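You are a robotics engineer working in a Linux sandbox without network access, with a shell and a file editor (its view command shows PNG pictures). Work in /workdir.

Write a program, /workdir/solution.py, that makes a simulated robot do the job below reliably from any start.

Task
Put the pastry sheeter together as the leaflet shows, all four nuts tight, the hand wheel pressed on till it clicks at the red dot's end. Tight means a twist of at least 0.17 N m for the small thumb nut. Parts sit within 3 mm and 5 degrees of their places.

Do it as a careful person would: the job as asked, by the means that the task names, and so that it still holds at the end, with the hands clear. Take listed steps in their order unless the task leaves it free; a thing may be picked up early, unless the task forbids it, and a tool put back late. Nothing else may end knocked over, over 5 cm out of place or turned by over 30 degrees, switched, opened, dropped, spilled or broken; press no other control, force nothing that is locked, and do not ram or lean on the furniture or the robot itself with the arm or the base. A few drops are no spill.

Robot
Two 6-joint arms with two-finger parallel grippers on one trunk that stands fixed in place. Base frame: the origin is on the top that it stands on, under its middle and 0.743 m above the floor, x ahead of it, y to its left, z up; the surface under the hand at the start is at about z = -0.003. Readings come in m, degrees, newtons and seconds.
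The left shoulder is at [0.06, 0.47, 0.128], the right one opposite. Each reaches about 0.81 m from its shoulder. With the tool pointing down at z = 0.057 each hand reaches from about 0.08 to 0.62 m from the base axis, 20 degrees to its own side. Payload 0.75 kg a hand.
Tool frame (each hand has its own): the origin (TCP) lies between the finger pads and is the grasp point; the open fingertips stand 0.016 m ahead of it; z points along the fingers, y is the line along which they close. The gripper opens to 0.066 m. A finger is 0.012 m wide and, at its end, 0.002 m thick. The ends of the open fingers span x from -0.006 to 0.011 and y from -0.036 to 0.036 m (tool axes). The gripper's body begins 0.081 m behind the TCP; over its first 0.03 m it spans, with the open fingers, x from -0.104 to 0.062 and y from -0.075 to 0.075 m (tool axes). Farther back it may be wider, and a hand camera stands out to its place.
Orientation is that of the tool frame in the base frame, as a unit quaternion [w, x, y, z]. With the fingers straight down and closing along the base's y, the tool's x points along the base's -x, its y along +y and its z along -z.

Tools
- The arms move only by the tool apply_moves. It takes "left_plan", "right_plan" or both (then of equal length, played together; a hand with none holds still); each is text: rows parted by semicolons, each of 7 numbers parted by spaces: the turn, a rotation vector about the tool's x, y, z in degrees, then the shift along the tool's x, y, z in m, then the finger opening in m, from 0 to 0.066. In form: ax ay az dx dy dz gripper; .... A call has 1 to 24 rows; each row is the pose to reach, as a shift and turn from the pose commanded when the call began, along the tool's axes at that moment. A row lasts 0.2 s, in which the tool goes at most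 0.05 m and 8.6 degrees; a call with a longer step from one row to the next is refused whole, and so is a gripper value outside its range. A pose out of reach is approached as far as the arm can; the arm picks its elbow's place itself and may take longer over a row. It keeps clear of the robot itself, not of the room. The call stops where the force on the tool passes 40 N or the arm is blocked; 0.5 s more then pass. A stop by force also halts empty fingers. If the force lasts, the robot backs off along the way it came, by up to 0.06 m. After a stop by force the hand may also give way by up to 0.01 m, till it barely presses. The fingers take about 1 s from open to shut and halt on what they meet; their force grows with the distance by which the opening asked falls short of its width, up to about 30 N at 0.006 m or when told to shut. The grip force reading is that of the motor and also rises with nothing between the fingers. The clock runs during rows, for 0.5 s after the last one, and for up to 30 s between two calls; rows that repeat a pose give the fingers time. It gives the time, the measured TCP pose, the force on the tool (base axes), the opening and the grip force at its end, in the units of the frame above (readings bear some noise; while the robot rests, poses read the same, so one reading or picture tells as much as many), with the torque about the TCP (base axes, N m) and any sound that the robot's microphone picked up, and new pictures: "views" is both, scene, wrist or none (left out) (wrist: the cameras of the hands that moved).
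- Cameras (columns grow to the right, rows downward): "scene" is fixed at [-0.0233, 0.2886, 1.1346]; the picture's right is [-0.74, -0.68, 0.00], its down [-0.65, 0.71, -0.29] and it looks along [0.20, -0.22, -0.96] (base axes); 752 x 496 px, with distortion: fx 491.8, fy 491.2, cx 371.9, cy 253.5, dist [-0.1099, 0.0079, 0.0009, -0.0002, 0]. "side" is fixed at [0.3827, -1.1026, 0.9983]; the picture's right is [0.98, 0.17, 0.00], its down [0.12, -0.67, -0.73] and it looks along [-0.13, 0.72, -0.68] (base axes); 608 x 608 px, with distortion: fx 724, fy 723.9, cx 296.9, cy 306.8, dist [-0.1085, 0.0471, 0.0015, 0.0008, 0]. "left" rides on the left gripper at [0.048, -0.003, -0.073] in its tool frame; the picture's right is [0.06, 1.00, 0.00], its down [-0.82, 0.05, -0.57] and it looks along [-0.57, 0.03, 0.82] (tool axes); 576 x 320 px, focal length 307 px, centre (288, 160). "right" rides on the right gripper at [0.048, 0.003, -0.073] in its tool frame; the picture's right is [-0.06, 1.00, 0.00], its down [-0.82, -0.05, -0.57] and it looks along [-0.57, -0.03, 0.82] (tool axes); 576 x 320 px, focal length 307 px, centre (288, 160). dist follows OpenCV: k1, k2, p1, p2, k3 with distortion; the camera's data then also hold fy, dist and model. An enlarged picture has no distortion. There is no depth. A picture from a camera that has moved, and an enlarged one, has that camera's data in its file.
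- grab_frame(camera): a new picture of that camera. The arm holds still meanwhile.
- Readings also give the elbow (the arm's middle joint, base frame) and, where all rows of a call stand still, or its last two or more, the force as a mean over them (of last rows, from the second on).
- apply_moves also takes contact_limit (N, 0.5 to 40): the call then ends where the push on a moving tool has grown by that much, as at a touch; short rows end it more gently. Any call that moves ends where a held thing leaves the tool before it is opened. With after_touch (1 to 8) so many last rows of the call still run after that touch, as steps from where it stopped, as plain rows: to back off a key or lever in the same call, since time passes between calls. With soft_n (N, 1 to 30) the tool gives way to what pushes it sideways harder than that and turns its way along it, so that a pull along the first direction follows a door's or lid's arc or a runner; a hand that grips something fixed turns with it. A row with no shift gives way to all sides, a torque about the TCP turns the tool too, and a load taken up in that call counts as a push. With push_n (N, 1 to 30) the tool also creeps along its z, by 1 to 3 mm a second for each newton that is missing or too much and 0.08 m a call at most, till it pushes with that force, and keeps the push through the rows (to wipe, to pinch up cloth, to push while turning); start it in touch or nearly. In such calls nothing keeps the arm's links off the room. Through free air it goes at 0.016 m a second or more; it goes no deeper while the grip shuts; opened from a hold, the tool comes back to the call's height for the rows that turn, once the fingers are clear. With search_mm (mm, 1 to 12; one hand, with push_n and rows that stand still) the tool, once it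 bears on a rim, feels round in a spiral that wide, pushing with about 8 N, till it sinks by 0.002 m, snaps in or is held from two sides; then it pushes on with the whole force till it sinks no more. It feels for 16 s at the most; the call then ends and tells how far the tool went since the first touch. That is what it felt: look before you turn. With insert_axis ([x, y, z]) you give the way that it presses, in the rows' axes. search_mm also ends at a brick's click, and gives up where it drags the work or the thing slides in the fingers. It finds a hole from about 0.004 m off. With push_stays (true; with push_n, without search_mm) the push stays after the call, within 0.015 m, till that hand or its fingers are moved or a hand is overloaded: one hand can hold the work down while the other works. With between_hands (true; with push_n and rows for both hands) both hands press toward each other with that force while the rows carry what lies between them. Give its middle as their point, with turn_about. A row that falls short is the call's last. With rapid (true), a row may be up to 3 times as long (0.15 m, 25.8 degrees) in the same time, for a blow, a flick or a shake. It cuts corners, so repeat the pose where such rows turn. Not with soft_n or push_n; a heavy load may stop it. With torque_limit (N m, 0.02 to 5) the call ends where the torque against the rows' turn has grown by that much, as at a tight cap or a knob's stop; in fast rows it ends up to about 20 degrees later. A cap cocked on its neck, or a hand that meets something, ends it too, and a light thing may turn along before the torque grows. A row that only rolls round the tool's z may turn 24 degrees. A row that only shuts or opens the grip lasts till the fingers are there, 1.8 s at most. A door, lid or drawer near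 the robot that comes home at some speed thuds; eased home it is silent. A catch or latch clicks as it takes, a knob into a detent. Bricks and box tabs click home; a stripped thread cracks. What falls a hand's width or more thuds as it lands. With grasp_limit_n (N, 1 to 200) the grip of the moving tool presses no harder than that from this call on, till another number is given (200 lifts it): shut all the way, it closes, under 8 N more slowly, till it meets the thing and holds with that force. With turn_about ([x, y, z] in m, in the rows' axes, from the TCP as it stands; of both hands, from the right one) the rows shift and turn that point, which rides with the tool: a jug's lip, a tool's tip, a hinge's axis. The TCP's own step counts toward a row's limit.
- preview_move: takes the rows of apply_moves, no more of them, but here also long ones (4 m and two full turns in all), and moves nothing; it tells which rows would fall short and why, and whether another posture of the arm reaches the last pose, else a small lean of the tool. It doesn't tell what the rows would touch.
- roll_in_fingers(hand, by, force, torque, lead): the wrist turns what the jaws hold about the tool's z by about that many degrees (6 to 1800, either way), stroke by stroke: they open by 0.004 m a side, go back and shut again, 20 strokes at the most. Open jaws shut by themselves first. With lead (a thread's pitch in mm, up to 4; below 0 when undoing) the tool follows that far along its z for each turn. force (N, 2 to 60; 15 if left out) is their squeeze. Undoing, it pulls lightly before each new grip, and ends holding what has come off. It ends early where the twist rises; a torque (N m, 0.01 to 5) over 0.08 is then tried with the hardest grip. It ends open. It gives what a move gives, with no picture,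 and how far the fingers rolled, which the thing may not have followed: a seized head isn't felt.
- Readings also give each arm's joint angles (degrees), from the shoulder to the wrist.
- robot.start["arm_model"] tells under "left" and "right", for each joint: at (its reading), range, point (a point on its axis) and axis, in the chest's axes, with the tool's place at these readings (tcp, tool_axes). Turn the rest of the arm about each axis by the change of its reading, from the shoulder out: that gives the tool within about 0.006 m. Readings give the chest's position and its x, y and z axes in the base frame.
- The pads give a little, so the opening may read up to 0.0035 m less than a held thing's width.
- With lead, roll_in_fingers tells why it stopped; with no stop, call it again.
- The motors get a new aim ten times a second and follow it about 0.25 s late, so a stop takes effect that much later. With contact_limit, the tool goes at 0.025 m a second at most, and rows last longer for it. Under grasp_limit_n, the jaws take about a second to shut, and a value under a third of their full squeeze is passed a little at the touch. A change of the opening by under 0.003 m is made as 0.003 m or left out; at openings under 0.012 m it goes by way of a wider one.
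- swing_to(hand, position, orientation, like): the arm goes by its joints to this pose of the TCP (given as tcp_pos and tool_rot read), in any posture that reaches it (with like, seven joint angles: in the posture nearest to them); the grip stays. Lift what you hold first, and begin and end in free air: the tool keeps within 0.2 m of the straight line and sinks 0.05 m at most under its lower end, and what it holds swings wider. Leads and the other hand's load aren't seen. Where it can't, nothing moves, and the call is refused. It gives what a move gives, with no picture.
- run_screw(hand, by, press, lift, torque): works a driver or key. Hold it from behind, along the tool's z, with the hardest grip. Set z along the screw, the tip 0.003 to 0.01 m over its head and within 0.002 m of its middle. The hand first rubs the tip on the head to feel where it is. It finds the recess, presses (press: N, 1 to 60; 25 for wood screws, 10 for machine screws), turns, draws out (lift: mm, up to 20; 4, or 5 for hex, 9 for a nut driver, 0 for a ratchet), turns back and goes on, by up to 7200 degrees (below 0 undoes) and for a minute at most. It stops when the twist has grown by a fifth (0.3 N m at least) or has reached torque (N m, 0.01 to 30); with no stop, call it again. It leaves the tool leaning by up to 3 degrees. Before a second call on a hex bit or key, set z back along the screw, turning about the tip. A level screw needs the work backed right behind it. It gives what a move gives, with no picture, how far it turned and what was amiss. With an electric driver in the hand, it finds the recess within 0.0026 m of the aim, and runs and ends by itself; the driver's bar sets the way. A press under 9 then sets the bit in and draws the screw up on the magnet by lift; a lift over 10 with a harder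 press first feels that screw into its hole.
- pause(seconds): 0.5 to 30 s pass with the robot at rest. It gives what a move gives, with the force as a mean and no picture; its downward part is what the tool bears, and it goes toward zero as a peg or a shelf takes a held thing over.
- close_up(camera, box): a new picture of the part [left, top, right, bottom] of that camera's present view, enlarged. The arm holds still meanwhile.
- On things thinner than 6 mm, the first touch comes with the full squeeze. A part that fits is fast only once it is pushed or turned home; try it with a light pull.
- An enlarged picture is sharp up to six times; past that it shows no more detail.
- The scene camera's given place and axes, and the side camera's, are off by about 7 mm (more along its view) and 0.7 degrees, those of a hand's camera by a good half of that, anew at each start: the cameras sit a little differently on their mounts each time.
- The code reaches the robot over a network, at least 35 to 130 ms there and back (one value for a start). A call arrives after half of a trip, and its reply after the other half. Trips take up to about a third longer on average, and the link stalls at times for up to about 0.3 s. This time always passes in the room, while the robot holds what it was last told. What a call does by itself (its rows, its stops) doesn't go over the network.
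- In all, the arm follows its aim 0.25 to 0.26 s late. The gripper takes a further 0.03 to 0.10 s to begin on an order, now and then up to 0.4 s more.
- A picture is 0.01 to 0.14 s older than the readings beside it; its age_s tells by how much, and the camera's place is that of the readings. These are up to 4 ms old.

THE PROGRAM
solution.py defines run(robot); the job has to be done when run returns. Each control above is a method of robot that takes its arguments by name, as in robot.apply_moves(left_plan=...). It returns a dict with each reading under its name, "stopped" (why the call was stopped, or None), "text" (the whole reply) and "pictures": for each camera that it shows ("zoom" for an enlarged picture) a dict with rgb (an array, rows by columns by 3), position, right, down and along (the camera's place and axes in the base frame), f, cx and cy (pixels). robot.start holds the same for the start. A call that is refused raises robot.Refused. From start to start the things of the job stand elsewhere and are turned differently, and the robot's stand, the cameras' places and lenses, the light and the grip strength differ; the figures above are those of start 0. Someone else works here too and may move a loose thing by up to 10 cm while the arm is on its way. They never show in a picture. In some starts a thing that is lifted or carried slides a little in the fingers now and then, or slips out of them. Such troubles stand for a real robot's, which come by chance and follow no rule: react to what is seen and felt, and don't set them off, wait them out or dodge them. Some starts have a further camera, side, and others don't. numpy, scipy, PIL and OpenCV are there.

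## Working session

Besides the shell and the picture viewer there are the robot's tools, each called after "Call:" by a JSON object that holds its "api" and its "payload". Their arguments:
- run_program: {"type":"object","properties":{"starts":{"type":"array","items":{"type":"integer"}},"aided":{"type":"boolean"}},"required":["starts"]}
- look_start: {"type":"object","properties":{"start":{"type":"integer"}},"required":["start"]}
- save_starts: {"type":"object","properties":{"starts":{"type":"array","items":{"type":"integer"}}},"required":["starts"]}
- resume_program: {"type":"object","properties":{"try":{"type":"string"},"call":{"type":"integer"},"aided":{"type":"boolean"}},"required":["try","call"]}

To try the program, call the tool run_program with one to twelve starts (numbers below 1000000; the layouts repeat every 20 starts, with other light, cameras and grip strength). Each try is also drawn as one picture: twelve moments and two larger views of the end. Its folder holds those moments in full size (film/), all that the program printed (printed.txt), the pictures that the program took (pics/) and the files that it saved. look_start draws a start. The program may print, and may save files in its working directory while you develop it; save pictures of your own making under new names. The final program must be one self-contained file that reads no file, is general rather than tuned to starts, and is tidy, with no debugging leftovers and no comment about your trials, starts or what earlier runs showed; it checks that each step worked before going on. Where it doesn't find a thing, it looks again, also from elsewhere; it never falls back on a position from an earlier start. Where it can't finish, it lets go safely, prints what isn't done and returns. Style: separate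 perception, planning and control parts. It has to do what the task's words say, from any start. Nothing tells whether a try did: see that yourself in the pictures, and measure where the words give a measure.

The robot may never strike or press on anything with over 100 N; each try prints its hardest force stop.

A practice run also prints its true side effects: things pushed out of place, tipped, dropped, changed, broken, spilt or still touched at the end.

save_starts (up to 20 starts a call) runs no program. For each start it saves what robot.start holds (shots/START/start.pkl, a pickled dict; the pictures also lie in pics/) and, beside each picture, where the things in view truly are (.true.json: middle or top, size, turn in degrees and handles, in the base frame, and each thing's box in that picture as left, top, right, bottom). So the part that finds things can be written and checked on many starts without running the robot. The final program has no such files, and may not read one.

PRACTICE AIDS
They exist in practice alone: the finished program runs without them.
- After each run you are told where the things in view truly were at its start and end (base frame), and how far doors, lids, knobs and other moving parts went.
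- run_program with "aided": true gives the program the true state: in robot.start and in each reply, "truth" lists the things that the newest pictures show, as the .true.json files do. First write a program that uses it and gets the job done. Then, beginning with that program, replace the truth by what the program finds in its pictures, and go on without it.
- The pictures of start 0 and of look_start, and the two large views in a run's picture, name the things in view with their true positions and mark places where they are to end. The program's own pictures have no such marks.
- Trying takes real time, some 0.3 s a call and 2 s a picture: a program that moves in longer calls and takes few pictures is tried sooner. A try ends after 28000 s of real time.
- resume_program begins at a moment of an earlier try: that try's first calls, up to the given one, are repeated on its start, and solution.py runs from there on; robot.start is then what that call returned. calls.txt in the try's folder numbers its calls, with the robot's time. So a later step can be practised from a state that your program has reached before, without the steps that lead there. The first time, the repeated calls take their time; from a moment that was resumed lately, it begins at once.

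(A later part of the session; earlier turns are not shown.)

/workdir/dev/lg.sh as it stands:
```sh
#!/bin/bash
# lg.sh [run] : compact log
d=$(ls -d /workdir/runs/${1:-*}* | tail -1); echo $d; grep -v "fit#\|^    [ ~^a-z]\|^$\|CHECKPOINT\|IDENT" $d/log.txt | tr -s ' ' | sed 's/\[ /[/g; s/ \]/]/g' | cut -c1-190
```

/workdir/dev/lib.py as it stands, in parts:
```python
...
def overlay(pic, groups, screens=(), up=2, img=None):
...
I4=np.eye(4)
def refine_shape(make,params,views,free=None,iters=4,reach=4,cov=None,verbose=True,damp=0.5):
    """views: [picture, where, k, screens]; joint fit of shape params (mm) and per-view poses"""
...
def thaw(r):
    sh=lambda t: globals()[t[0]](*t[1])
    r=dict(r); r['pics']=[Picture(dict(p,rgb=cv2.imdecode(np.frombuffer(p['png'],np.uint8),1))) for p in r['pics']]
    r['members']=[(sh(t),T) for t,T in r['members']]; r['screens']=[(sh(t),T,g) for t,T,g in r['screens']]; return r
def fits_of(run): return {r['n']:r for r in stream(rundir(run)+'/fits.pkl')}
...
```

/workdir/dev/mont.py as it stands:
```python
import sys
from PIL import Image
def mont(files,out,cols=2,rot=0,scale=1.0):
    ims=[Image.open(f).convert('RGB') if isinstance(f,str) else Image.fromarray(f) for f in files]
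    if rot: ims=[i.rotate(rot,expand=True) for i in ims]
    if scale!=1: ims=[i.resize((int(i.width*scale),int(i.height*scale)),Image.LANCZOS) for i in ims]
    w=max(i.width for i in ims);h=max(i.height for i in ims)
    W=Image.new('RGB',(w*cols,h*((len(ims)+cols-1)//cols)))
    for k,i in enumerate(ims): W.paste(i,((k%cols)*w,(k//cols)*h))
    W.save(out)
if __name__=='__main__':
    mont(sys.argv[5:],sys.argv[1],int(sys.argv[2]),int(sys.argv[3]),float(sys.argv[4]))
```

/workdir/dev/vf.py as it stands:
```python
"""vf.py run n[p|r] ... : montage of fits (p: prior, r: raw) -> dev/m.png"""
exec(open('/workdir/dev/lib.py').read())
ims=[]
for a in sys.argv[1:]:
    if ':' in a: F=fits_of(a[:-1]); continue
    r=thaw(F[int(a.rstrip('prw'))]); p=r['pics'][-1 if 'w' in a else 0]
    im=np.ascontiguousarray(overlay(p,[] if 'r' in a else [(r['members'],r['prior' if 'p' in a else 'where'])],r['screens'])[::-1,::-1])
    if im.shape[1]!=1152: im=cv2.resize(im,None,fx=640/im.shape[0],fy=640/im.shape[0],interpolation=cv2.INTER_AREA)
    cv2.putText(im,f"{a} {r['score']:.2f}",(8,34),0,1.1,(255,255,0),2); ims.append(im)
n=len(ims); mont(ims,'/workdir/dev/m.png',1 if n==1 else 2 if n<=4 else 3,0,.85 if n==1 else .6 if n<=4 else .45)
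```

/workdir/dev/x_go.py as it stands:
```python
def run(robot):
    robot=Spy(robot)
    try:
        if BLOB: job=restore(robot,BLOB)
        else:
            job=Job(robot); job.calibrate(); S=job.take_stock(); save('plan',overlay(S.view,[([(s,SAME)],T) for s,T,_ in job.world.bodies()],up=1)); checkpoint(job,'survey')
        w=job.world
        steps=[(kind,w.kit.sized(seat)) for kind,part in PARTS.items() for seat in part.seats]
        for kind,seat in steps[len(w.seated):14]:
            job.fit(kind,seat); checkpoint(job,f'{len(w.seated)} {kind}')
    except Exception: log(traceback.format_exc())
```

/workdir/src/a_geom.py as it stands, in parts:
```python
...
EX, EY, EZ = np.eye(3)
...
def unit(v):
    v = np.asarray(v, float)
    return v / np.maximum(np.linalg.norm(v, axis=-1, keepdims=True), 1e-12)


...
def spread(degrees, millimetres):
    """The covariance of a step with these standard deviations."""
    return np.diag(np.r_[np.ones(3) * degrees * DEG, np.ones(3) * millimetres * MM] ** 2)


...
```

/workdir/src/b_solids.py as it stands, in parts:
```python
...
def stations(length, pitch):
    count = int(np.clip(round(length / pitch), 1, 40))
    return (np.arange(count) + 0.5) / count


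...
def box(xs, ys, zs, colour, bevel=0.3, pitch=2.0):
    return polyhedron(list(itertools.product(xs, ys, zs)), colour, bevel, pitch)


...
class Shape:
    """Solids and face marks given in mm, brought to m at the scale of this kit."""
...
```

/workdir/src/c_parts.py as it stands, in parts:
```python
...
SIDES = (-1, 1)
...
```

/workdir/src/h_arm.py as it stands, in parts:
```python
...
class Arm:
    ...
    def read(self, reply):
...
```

Call:
{"api": "resume_program", "payload": {"try": "015_start20", "call": 116, "aided": true}}

```text
start 20: the program ran to its end; ended at 335 s after 174 calls; force stops 0; side effects: sh low0 is still touched; picture: runs/017_start20/film.png
truly, at the start (base frame, m): sheeter frame middle [0.304, 0.019, 0.057], turned 77.0 degrees; flour pan middle [0.368, 0.251, 0.003], turned 101.0 degrees; brass bearing middle [0.403, -0.157, 0.005], turned -148.0 degrees; brass bearing middle [0.226, -0.429, 0.005], turned -28.0 degrees; blue gap block middle [0.141, -0.154, 0.015], turned 168.0 degrees; blue gap block middle [0.263, -0.53, 0.015], turned 116.0 degrees; black bearing middle [0.543, -0.331, 0.008], turned 10.0 degrees; black bearing middle [0.407, -0.314, 0.008], turned 71.0 degrees; steel drive roller middle [0.111, 0.271, 0.019], turned -34.0 degrees; white upper roller middle [0.171, 0.242, 0.019], turned 146.0 degrees; clamp bar middle [0.307, -0.167, 0.002], turned -83.0 degrees; feed board middle [0.48, 0.247, 0.02], turned 91.0 degrees; clamp bar middle [0.461, -0.159, 0.002], turned -179.0 degrees; feed board middle [0.362, 0.475, 0.02], turned -165.0 degrees; finger guard middle [0.141, -0.023, 0.019], turned -101.0 degrees; small thumb nut middle [0.335, -0.232, 0.004], turned -125.0 degrees
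truly, at the end (base frame, m): sheeter frame middle [0.304, 0.019, 0.057], turned 77.0 degrees; flour pan middle [0.303, 0.023, 0.016], turned 77.0 degrees; brass bearing middle [0.092, 0.071, 0.035], turned -68.0 degrees; brass bearing middle [0.287, -0.058, 0.033], turned 78.0 degrees; blue gap block middle [0.141, -0.154, 0.015], turned 168.0 degrees; blue gap block middle [0.263, -0.53, 0.015], turned 116.0 degrees; black bearing middle [0.543, -0.331, 0.008], turned 10.0 degrees; black bearing middle [0.407, -0.314, 0.008], turned 71.0 degrees; steel drive roller middle [0.111, 0.271, 0.019], turned -34.0 degrees; white upper roller middle [0.171, 0.242, 0.019], turned 146.0 degrees; clamp bar middle [0.307, -0.167, 0.002], turned -83.0 degrees; feed board middle [0.48, 0.247, 0.02], turned 91.0 degrees; clamp bar middle [0.461, -0.159, 0.002], turned -179.0 degrees; feed board middle [0.362, 0.475, 0.02], turned -165.0 degrees; finger guard middle [0.141, -0.023, 0.019], turned -101.0 degrees; small thumb nut middle [0.335, -0.232, 0.004], turned -125.0 degrees
```

```bash
cd /workdir && dev/lg.sh | head -70
```

```text
/workdir/runs/017_start20
[116 0s] PLAN pan left cost 2.2 lean 0 drop 0 0.3s
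[120 165s] SETBACK the pan is not where it was
[134 175s] PLAN pan left cost 2.2 lean 0 drop 0 0.2s
[154 192s] PICKED pan w=42.0/42.8 off [0.7 -0.8 0.1 1.4 -0.8 0.3]
[164 203s] bring z=127 err [-0.05 0.04 -0.35 -1.12 -1.36 0.39] F [-3. 4. -2.] slip [-0.8 -0. 1. -3.8 -0.3 3.2]
[167 206s] bring z=53 err [0.83 -0.26 0.67 1.31 -0.05 -1.58] F [0. 0. 1.] slip [-1.3 0.1 0.4 -3.8 -0.9 3.2]
[170 208s] bring z=17 err [1.23 -0.4 0.18 1.29 0.08 -1.71] F [0. -1. 0.] slip [-2.3 -0.2 -0. -2.7 -1. 3.3]
[173 209s] bring z=17 err [0.43 1.29 -1.44 3.6 0.11 -0.14] F [2. -4. -1.] slip [-2.8 1.2 1.4 -5.4 -1. 3.]
[176 210s] bring z=17 err [-0.82 -2.85 3.11 -5. -0.97 -0.19] F [-2. 4. -0.] slip [-2.1 -1.8 -1.4 -0.2 -1. 3.3]
[179 212s] bring z=17 err [0.01 1.54 -1.09 1.23 -0.88 1.07] F [2. -5. -1.] slip [-2.2 -0.4 -0.5 -1.8 -1. 3.2]
[182 213s] bring z=17 err [-0.35 -0. -0.33 0.38 -0.33 0.22] F [-1. 3. -0.] slip [-2.1 -0.3 -0.2 -2.3 -0.9 3.]
[185 214s] bring z=11 err [0.48 -1.91 0.7 0.09 0.19 -0.72] F [-1. 2. 3.] slip [-2.6 -2. -0.7 -0.8 -1. 4.]
[189 218s] SEATED pan [0.5 -2.1 2. 0.8 -0.9 -1.6]
[190 220s] PLAN brass bearing right cost 1.5 lean 0 drop 1 0.5s
[204 238s] PICKED brass bearing w=17.5/17.8 off [0.1 1.2 -0.1 -0.3 -0.1 0.4]
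[214 249s] bring z=125 err [-0.27 -0.17 0.26 0.73 -0.5 0.41] F [2. 2. 1.] slip [-0. 0.1 0. 0.5 -0.1 -0.4]
[217 251s] bring z=105 err [0.52 -0.08 0.02 1.01 0.03 0.03] F [1. 1. 0.] slip [0.1 -0.5 -0. 0.7 -0.1 -0.6]
[220 252s] bring z=105 err [0.03 0.19 0.08 0.84 -1.48 -0.26] F [2. 3. -1.] slip [-0.2 -0.5 -0. 0.6 -0. -0.6]
[223 254s] bring z=105 err [-0.12 -0.34 -0.01 1.06 -0.59 -0.7] F [3. 5. 1.] slip [0. -0.5 0.1 0.6 -0.1 -0.5]
[226 255s] bring z=105 err [-0.26 0.16 0.16 0.14 -0.31 1.41] F [-1. -3. -2.] slip [-0.2 -0.2 -0.1 0.6 -0.1 -0.6]
[229 257s] bring z=98 err [0.14 -0.08 -0.05 0.44 -0.51 0.71] F [-1. -0. 2.] slip [-0.1 -0.4 -0.1 0.6 -0.1 -0.5]
[232 259s] bring z=83 err [-0.36 -0.08 0.1 0.41 -0.44 -0.35] F [1. -1. 1.] slip [-0. -0.1 -0.2 0.4 -0. -0.5]
[235 261s] bring z=68 err [-0.27 0.03 -0.02 0.33 0.04 -0.67] F [-0. -1. 0.] slip [0.2 0.2 -0.2 0.5 0.1 -0.7]
[238 263s] bring z=53 err [0.69 -0.17 -0.24 0.35 -0.21 -1.29] F [0. -1. 2.] slip [0.4 -0.3 -0.2 0.8 0.1 -1.1]
[241 265s] bring z=38 err [0.56 -0.07 -0.25 0.18 -0.01 -1.15] F [-0. -1. 1.] slip [0.6 -0.9 0.2 1. 0.4 -0.9]
[244 267s] bring z=27 err [0.45 -0.25 -0.36 0.21 -0.08 -0.78] F [1. 0. 1.] slip [0.8 -1.1 0.6 1. 0.3 -0.8]
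[248 272s] SEATED brass bearing [0.4 -0. 0.1 0.3 -0.2 0.3]
[249 274s] PLAN brass bearing right cost 2.4 lean 0 drop 0 spot [0.09 0.08] 1.2s
[263 296s] PICKED brass bearing w=17.5/17.8 off [0.1 0.7 -0. -0.7 -0.1 0.8]
[273 312s] PLAN brass bearing left cost 1.5 lean 0 drop 1 0.2s
[286 330s] PICKED brass bearing w=17.5/17.8 off [-0.1 0.1 0. -0.7 0.1 0.4]
[288 335s] > apply_moves right hand out of reach, approached as far as the arm can: row 18 (row 18: the arm would meet the other arm; short by 0.005 m and 0.0 degrees)
[290 335s] SETBACK there is no free way for the arm
[290 335s] Traceback (most recent call last):
 File "solution.py", line 2290, in run
 File "solution.py", line 2167, in fit
 File "solution.py", line 2172, in recover
 File "solution.py", line 2164, in fit
 File "solution.py", line 2185, in advance
 File "solution.py", line 2242, in g
 File "solution.py", line 2039, in seat
 File "solution.py", line 1923, in travel
<run_path>.Setback: there is no free way for the arm
```

```bash
cd /workdir && grep "fit#" runs/017*/log.txt | sed -n '13,17p;40,47p' | tr -s ' '| cut -c1-130; python3 dev/vf.py 17: 13 16 41 55
```

```text
[158 197s] fit#13 frame s=0.64/0.69 n=1764 st=0.7 [-0.26 0.1 -0.09 -1.01 -0.81 -0.28]
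[160 202s] fit#14 pan s=0.53/0.49 n=212 st=2.6 [ 0.39 -1.22 -0.13 3.2 0.21 -4.14]
[160 202s] fit#15 frame s=0.49/0.42 n=159 st=0.7 [ 0.04 -0.07 -0.1 1.82 -0.28 -0.2 ]
[161 202s] fit#16 pan s=0.73/0.80 n=119 st=5.1 [ 0.67 2.45 -0.57 3.71 0.41 1.62]
[163 203s] fit#17 pan s=0.53/0.47 n=213 st=0.7 [ 0.48 -0.27 0.09 -0.52 0.09 -1.13]
[185 214s] fit#40 pan s=0.49/0.50 n=122 st=3.8 [ 2.59 -0.85 0.8 -1.4 -0.4 -0.44]
[189 218s] fit#41 pan s=0.45/0.45 n=180 st=2.3 [ 0.47 -2.11 1.97 0.81 -0.92 -1.57]
[195 232s] fit#42 brass bearing s=0.69/0.72 n=180 st=2.5 [ 0.15 0. -0.11 -1.08 3.2 -3.28]
[197 233s] fit#43 brass bearing s=0.67/0.72 n=200 st=2.5 [ 0.16 -0.11 -0.16 -1.11 3.28 -3.32]
[199 234s] fit#44 brass bearing s=0.67/0.73 n=218 st=2.4 [ 0.19 -0.09 -0.14 -0.91 3.08 -3.27]
[201 236s] fit#45 brass bearing s=0.66/0.70 n=222 st=2.4 [ 0.11 -0.03 -0.15 -1.02 2.92 -3.3 ]
[204 238s] fit#46 brass bearing s=0.64/0.61 n=198 st=0.5 [-0.97 -0.13 0.08 0.16 0.24 -0.31]
[208 243s] fit#47 frame s=0.51/0.58 n=1725 st=0.9 [-0.33 -0.22 0.17 0.87 -1.54 0.85]
```

View /workdir/dev/m.png

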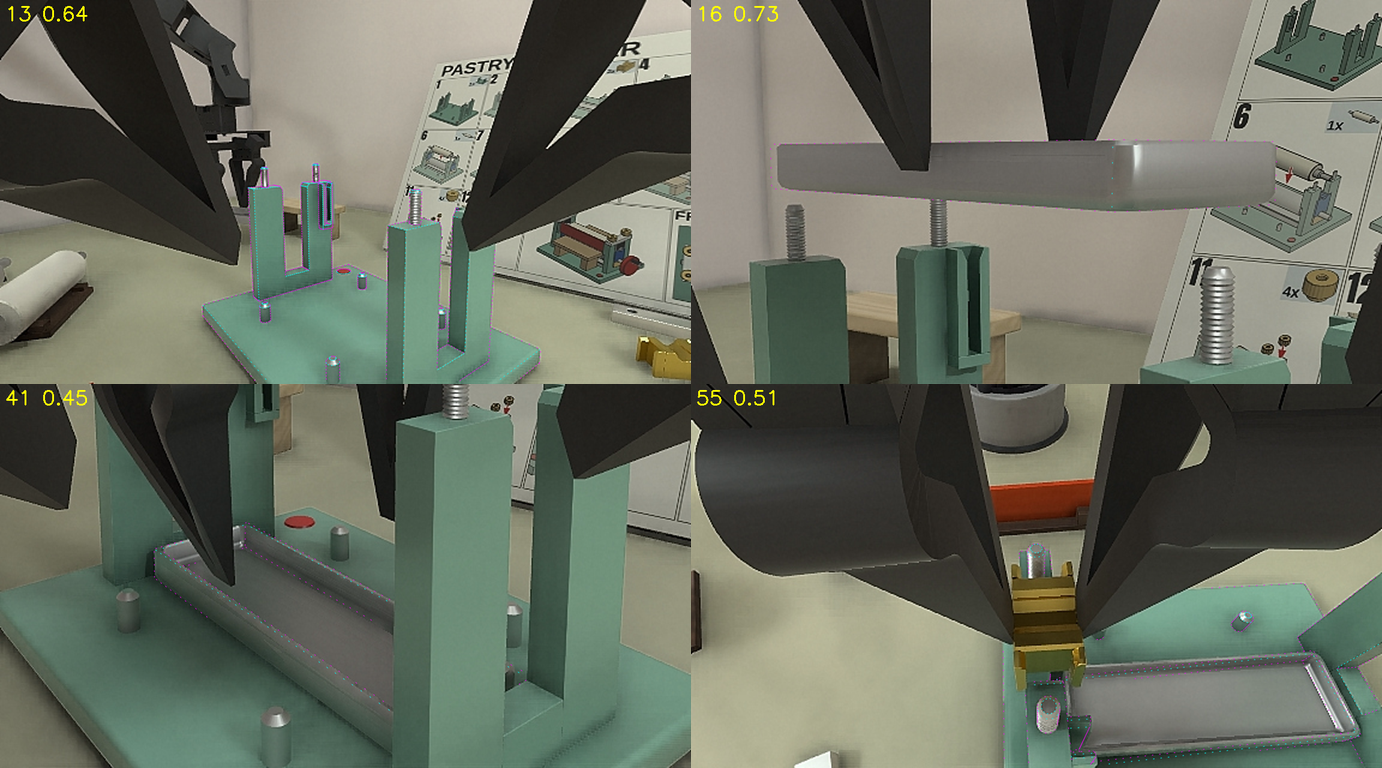

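```bash
cd /workdir && cat > dev/t18.py <<'E'
exec(open('/workdir/dev/lib.py').read())
def make(k,L=74,W=23,H=13,t=2,b=.8,f=2,step=2,c=2.5):
    o=lambda L,W,c:[(s*x,u*y) for s in SIDES for u in SIDES for x,y in ((L,W-c),(L-c,W))]
    S=[]
    for s in SIDES:
        S+=[box((-L+c,L-c),(s*(W-t),s*W),(0,H),'steel',b,3),box((s*(L-t),s*L),(-W+c,W-c),(0,H),'steel',b,3)]
    for x in S: x.edges=x.edges[(np.abs(x.edges[:,3:6]@unit(np.ptp(x.corners,axis=0)**4))>.9)]
    fl=box((-L+1,L-1),(-W+1,W-1),(0,f),'steel'); fl.edges=fl.edges[:0]
    a,d=L-t-step,W-t-step; P=np.array([(a,d,f),(-a,d,f),(-a,-d,f),(a,-d,f)])
    ln=lambda p,q:[np.r_[p+s*(q-p),unit(q-p),EZ,EZ,0,0] for s in stations(np.linalg.norm(q-p),3)]
    return Shape([fl]+S,[ln(P[i],P[i-1]) for i in range(4)],k)
V=[]
for run,ns,k in (('13.22',[40],.933),('13.23',[40],1.08),('13.25',[40],.934),('15',[39],.937),('17',[3,4,7,10,14,16],.937),('16',[25],.937)):
    F=fits_of(run)
    for n in ns:
        if F[n]['members'][0][0][1][0]=='pan': r=thaw(F[n]); V.append([r['pics'][0],r['where'],k,r['screens']])
P=dict(L=74,W=23,H=13,t=2,b=.8,f=2,step=2,c=2.5)
refine_shape(make,P,V,['L','H','t','b','f','step'],iters=6,reach=3,cov=spread(1.5,4))
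ims=[np.ascontiguousarray(overlay(v[0],[([(make(v[2],**P),I4)],v[1])],v[3],up=4)[::-1,::-1]) for v in (V[1],V[-3])]
mont([ims[0][300:1000,600:1500],ims[1][100:800,750:1650]],'dev/m.png',2,0,.9)
E
python3 dev/t18.py
```

```text
score 0.490 L=73.64(0.25) H=12.90(0.22) t=2.60(0.16) b=2.23(0.35) f=2.93(0.24) step=2.11(0.14)
score 0.552 L=72.90(0.26) H=11.83(0.30) t=3.45(0.17) b=3.59(0.38) f=3.54(0.22) step=2.32(0.14)
```

View /workdir/dev/m.png

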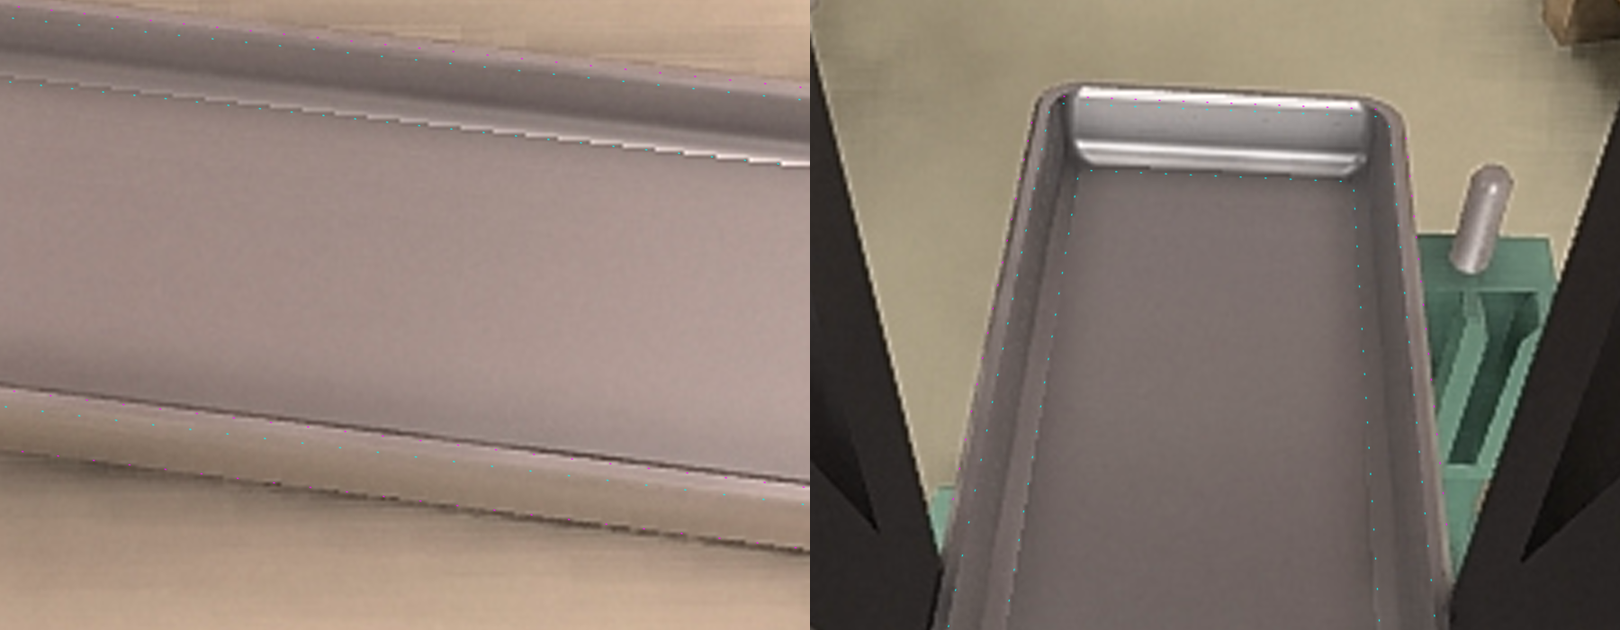

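```bash
cd /workdir && ls && wc -l src/* dev/z_debug.py dev/x_go.py && cat src/a_geom.py src/b_solids.py
```

```text
__pycache__
dev
pics
runs
shots
solution.py
src
start0
   137 src/a_geom.py
   190 src/b_solids.py
   156 src/c_parts.py
    86 src/c_qarm.py
   158 src/c_rkit.py
   294 src/d_track.py
   174 src/e_find.py
   102 src/f_calib.py
   180 src/f_eyes.py
   302 src/g_plan.py
   156 src/h_arm.py
   125 src/i_hand.py
   130 src/k_job.py
    90 dev/z_debug.py
    11 dev/x_go.py
  2291 total
"""Assembles the pastry sheeter with two arms.

The joints are too soft and their readings too far off for blind moves, so every
pick and every fit is steered by the hand cameras: a wire model of each thing is
laid over the picture, and the arm moves till the model stands where it should.

Parts of this file: geometry, shapes, perception, planning, control, the job.
"""
import copy
import functools
import itertools
import math
from dataclasses import dataclass

import cv2
import numpy as np
from scipy.optimize import least_squares
from scipy.sparse.csgraph import dijkstra
from scipy.spatial import ConvexHull
from scipy.spatial.transform import Rotation

# =============================================================================
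# Geometry
# =============================================================================

MM = 0.001
DEG = np.pi / 180
EX, EY, EZ = np.eye(3)
SAME = np.eye(4)
HANDS = ("left", "right")
OTHER = {"left": "right", "right": "left"}


def unit(v):
    v = np.asarray(v, float)
    return v / np.maximum(np.linalg.norm(v, axis=-1, keepdims=True), 1e-12)


def rotation(vector):
    return cv2.Rodrigues(np.asarray(vector, float))[0]


def rotation_vector(matrix):
    return Rotation.from_matrix(matrix[:3, :3]).as_rotvec()


def pose(matrix=None, place=(0, 0, 0)):
    result = SAME.copy()
    result[:3, 3] = place
    if matrix is not None:
        result[:3, :3] = matrix
    return result


def shift(vector):
    return pose(place=vector)


def turn(axis, degrees, about=(0, 0, 0)):
    matrix = rotation(np.multiply(axis, degrees * DEG))
    return pose(matrix, about - matrix @ about)


def inverse(T):
    return pose(T[:3, :3].T, -T[:3, :3].T @ T[:3, 3])


def moved(T, points):
    return np.asarray(points) @ T[:3, :3].T + T[:3, 3]


def from_step(step):
    """The pose of six numbers: a rotation vector, then a shift."""
    return pose(rotation(step[:3]), step[3:])


def to_step(T):
    return np.r_[rotation_vector(T), T[:3, 3]]


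def gap(A, B):
    """How far two poses lie apart, in m and in degrees."""
    step = to_step(inverse(A) @ B)
    return np.linalg.norm(step[3:]), np.linalg.norm(step[:3]) / DEG


def between(A, B, share):
    return A @ from_step(share * to_step(inverse(A) @ B))


def cross_matrix(v):
    return np.array([[0, -v[2], v[1]], [v[2], 0, -v[0]], [-v[1], v[0], 0]])


def adjoint(T):
    """Carries a small step from the axes of T into the axes that T is given in."""
    R = T[:3, :3]
    return np.block([[R, np.zeros((3, 3))], [cross_matrix(T[:3, 3]) @ R, R]])


def spread(degrees, millimetres):
    """The covariance of a step with these standard deviations."""
    return np.diag(np.r_[np.ones(3) * degrees * DEG, np.ones(3) * millimetres * MM] ** 2)


def carried(T, covariance):
    return adjoint(T) @ covariance @ adjoint(T).T


def heading(vector):
    return np.arctan2(vector[1], vector[0]) / DEG


def angle_between(a, b):
    return math.acos(max(-1, min(1, a @ b / math.sqrt((a @ a) * (b @ b))))) / DEG


def aligning(a, b, about=(0, 0, 0)):
    """The least turn that brings direction a onto direction b."""
    return turn(unit(np.cross(a, b)), angle_between(a, b), about)


def levelled(seen, like):
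    """A pose as seen from above, with the height and the tilt of another."""
    matrix = seen[:3, :3] @ like[:3, :3].T
    yaw = heading((matrix[0, 0] + matrix[1, 1], matrix[1, 0] - matrix[0, 1]))
    return pose(turn(EZ, yaw)[:3, :3] @ like[:3, :3], (*seen[:2, 3], like[2, 3]))


def spun(poses, step, span=360, axis=EZ):
    return [turn(axis, angle) @ T for T in poses for angle in np.arange(0, span, step)]


def wrapped(degrees):
    return (degrees + 180) % 360 - 180


# =============================================================================
# Shapes: every thing is a union of convex solids
# =============================================================================

MOST_PLANES = 14


class Solid:
    """A convex body: its corners, its bounding planes and samples of its edges.

    An edge sample holds the point on the axis of the edge's rounding (0:3), the
    tangent (3:6), the normals of the two faces (6:9, 9:12), the rounding's radius
    (12) and, for the flank of a cylinder, which of its two outlines it is (13).
    """

    def __init__(self, corners, edges, colour):
        self.corners = np.asarray(corners, float)
        self.edges = np.asarray(edges, float).reshape(-1, 14)
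        self.colour = colour
        planes = ConvexHull(self.corners).equations
        self.planes = planes[np.unique(planes.round(4) + 0.0, axis=0, return_index=True)[1]]


def stations(length, pitch):
    count = int(np.clip(round(length / pitch), 1, 40))
    return (np.arange(count) + 0.5) / count


def polyhedron(corners, colour, bevel=0.3, pitch=2.0):
    corners = np.asarray(corners, float)
    hull = ConvexHull(corners)
    edges = []
    for face, neighbours in enumerate(hull.neighbors):
        for other in neighbours[neighbours > face]:
            n1, n2 = hull.equations[face, :3], hull.equations[other, :3]
            if n1 @ n2 > 0.9999:
                continue
            a, b = corners[np.intersect1d(hull.simplices[face], hull.simplices[other])]
            inward = bevel * (n1 + n2) / (1 + n1 @ n2)
            edges += [np.r_[a + s * (b - a) - inward, unit(b - a), n1, n2, bevel, 0]
                      for s in stations(np.linalg.norm(b - a), pitch)]
    return Solid(corners, edges, colour)


def box(xs, ys, zs, colour, bevel=0.3, pitch=2.0):
    return polyhedron(list(itertools.product(xs, ys, zs)), colour, bevel, pitch)


def prism(xs, outline, colour, bevel=0.3, pitch=2.0):
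    return polyhedron([(x, y, z) for x in xs for y, z in outline], colour, bevel, pitch)


def cylinder(start, end, radius, colour, bevel=0.3, pitch=2.0, taper=0.0):
    """With taper, the far end has a chamfer of that size."""
    start, end = np.asarray(start, float), np.asarray(end, float)
    axis = unit(end - start)
    u = unit(np.cross(axis, EY if abs(axis[1]) < 0.9 else EX))
    v = np.cross(axis, u)

    def ring(count):
        angles = (np.arange(count) + 0.5) * 2 * np.pi / count
        return np.outer(np.cos(angles), u) + np.outer(np.sin(angles), v)

    shoulder = end - taper * axis
    edges = [np.r_[start + s * (shoulder - start), axis, u, u, radius, side]
             for s in stations(np.linalg.norm(shoulder - start), pitch) for side in (-1, 1)]
    for n in ring(int(np.clip(2 * np.pi * radius / pitch, 12, 48))):
        tangent, slant = np.cross(axis, n), unit(n + axis)
        edges.append(np.r_[start + (radius - bevel) * n + bevel * axis, tangent, n, -axis, bevel, 0])
        if taper:
            edges.append(np.r_[shoulder + radius * n, tangent, n, slant, 0, 0])
            edges.append(np.r_[end + (radius - taper) * n, tangent, slant, axis, 0, 0])
        else:
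            edges.append(np.r_[end + (radius - bevel) * n - bevel * axis, tangent, n, axis, bevel, 0])
    corners = np.vstack([centre + radius * ring(12) for centre in (start, end)])
    return Solid(corners, edges, colour)


def circle(centre, normal, radius):
    """Edge samples of a hole's rim or a printed dot on a flat face."""
    u = unit(np.cross(normal, EY))
    v = np.cross(normal, u)
    angles = np.arange(16) * np.pi / 8
    return [np.r_[centre + radius * n, np.cross(normal, n), normal, normal, 0, 0]
            for n in np.outer(np.cos(angles), u) + np.outer(np.sin(angles), v)]


def line(start, end, normal):
    """Edge samples of a printed line."""
    return [np.r_[start + s * (end - start), unit(end - start), normal, normal, 0, 0]
            for s in stations(np.linalg.norm(end - start), 8)]


class Shape:
    """Solids and face marks given in mm, brought to m at the scale of this kit."""

    def __init__(self, solids, marks=(), scale=1.0):
        size = scale * MM
        self.colours = [solid.colour for solid in solids]
        self.corners = [solid.corners * size for solid in solids]
        self.planes = np.array([np.resize(solid.planes, (MOST_PLANES, 4)) for solid in solids])
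        self.planes[..., 3] *= size
        groups = [solid.edges for solid in solids] + [np.array(mark) for mark in marks]
        self.owner = np.repeat(np.arange(len(groups)), [len(group) for group in groups])
        self.edges = np.vstack(groups)
        self.edges[:, [0, 1, 2, 12]] *= size
        every = np.vstack(self.corners)
        self.low, self.high = every.min(0), every.max(0)
        self.middle = (self.low + self.high) / 2
        self.radius = np.linalg.norm(every - self.middle, axis=1).max()
        self.centres = np.array([corners.mean(0) for corners in self.corners])
        self.radii = np.array([np.linalg.norm(c - c.mean(0), axis=1).max() for c in self.corners])
        plain = ~self._seams()
        self.edges, self.owner = self.edges[plain], self.owner[plain]
        points = np.vstack([every, self.edges[self.edges[:, 13] == 0, :3]])
        self.points = points[np.unique(points // (3 * MM), axis=0, return_index=True)[1]]

    def _seams(self):
        """Which edge samples lie where one solid's face runs on flush into another's."""
        n1, n2 = self.edges[:, 6:9], self.edges[:, 9:12]
        cosine = (n1 * n2).sum(1, keepdims=True)
        sharp = self.edges[:, :3] + self.edges[:, 12:13] * (n1 + n2) / (1 + cosine)
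        seams = np.zeros(len(sharp), bool)
        for face, other in ((n1, n2), (n2, n1)):
            beyond = sharp + 0.5 * MM * unit(other - cosine * face)
            seams |= ((self.distance(beyond - 0.05 * MM * face) < 0)
                      & (self.distance(beyond + 0.05 * MM * face) > 0))
        return seams & (cosine[:, 0] < 0.999) & (self.edges[:, 12] > 0)

    def crossings(self, points, eye, grown=0.0):
        """Which sight lines from points to the eye pass through which solids, and
        at what share of the way they leave them."""
        way = eye - points
        lengths = np.linalg.norm(way, axis=1, keepdims=True)
        offsets = eye - self.centres
        along = (way / lengths) @ offsets.T
        near = (offsets ** 2).sum(1) - along ** 2 < (self.radii + 2 * abs(grown)) ** 2
        line, solid = np.nonzero(near)
        normals = self.planes[solid, :, :3]
        height = np.einsum("npk,nk->np", normals, points[line]) + self.planes[solid, :, 3] - grown
        rate = np.einsum("npk,nk->np", normals, way[line])
        share = -height / np.where(np.abs(rate) < 1e-12, 1e-12, rate)
        enter = np.where(rate <= -1e-12, share, 0).max(1, initial=0)
        leave = np.where(rate > -1e-12, share, 1).min(1, initial=1)
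        through = enter < leave
        return line[through], solid[through], leave[through]

    def hides(self, points, eye, grown=0.0, owner=None):
        line, solid, _ = self.crossings(points, eye, grown)
        hidden = np.zeros(len(points), bool)
        hidden[line if owner is None else line[solid != owner[line]]] = True
        return hidden

    def outline(self, eye):
        """The edge points that an eye sees, their tangents, and which are silhouettes."""
        e = self.edges
        sight = e[:, 0:3] - eye
        front1 = (sight * e[:, 6:9]).sum(1) < -e[:, 12]
        front2 = (sight * e[:, 9:12]).sum(1) < -e[:, 12]
        shown = front1 | front2 | (e[:, 13] != 0)
        rim = ((front1 != front2) | (e[:, 13] != 0))[shown]
        e, sight = e[shown], sight[shown]
        tangent, radius, bisector = e[:, 3:6], e[:, 12:13], unit(e[:, 6:9] + e[:, 9:12])
        sight = sight - (sight * tangent).sum(1, keepdims=True) * tangent
        ratio = np.minimum(radius / (np.linalg.norm(sight, axis=1, keepdims=True) + 1e-9), 1)
        across = np.cross(tangent, unit(sight))
        side = np.where(e[:, 13] != 0, e[:, 13], np.sign((across * bisector).sum(1)))
        grazing = side[:, None] * np.sqrt(1 - ratio ** 2) * across - ratio * unit(sight)
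        points = e[:, 0:3] + radius * np.where(rim[:, None], grazing, bisector)
        free = ~self.hides(points, eye, -0.05 * MM, self.owner[shown]) & (ratio[:, 0] < 1)
        return points[free], tangent[free], rim[free]

    def distance(self, points):
        """A lower bound of each point's distance from the shape; below zero inside."""
        planes = self.planes.transpose(1, 0, 2).reshape(-1, 4)
        heights = planes[:, :3] @ points.T + planes[:, 3:]
        return heights.reshape(MOST_PLANES, -1, len(points)).max(0).min(0)

    def nearest(self, points, most):
        near = points[((points > self.low - most) & (points < self.high + most)).all(1)]
        return min(most, self.distance(near).min()) if len(near) else most

    def gap_to(self, other, where, most):
        """The distance to another shape at this pose in one's own axes, up to a limit."""
        if np.linalg.norm(moved(where, other.middle) - self.middle) > self.radius + other.radius + most:
            return most
        return min(self.nearest(moved(where, other.points), most),
                   other.nearest(moved(inverse(where), self.points), most))
```

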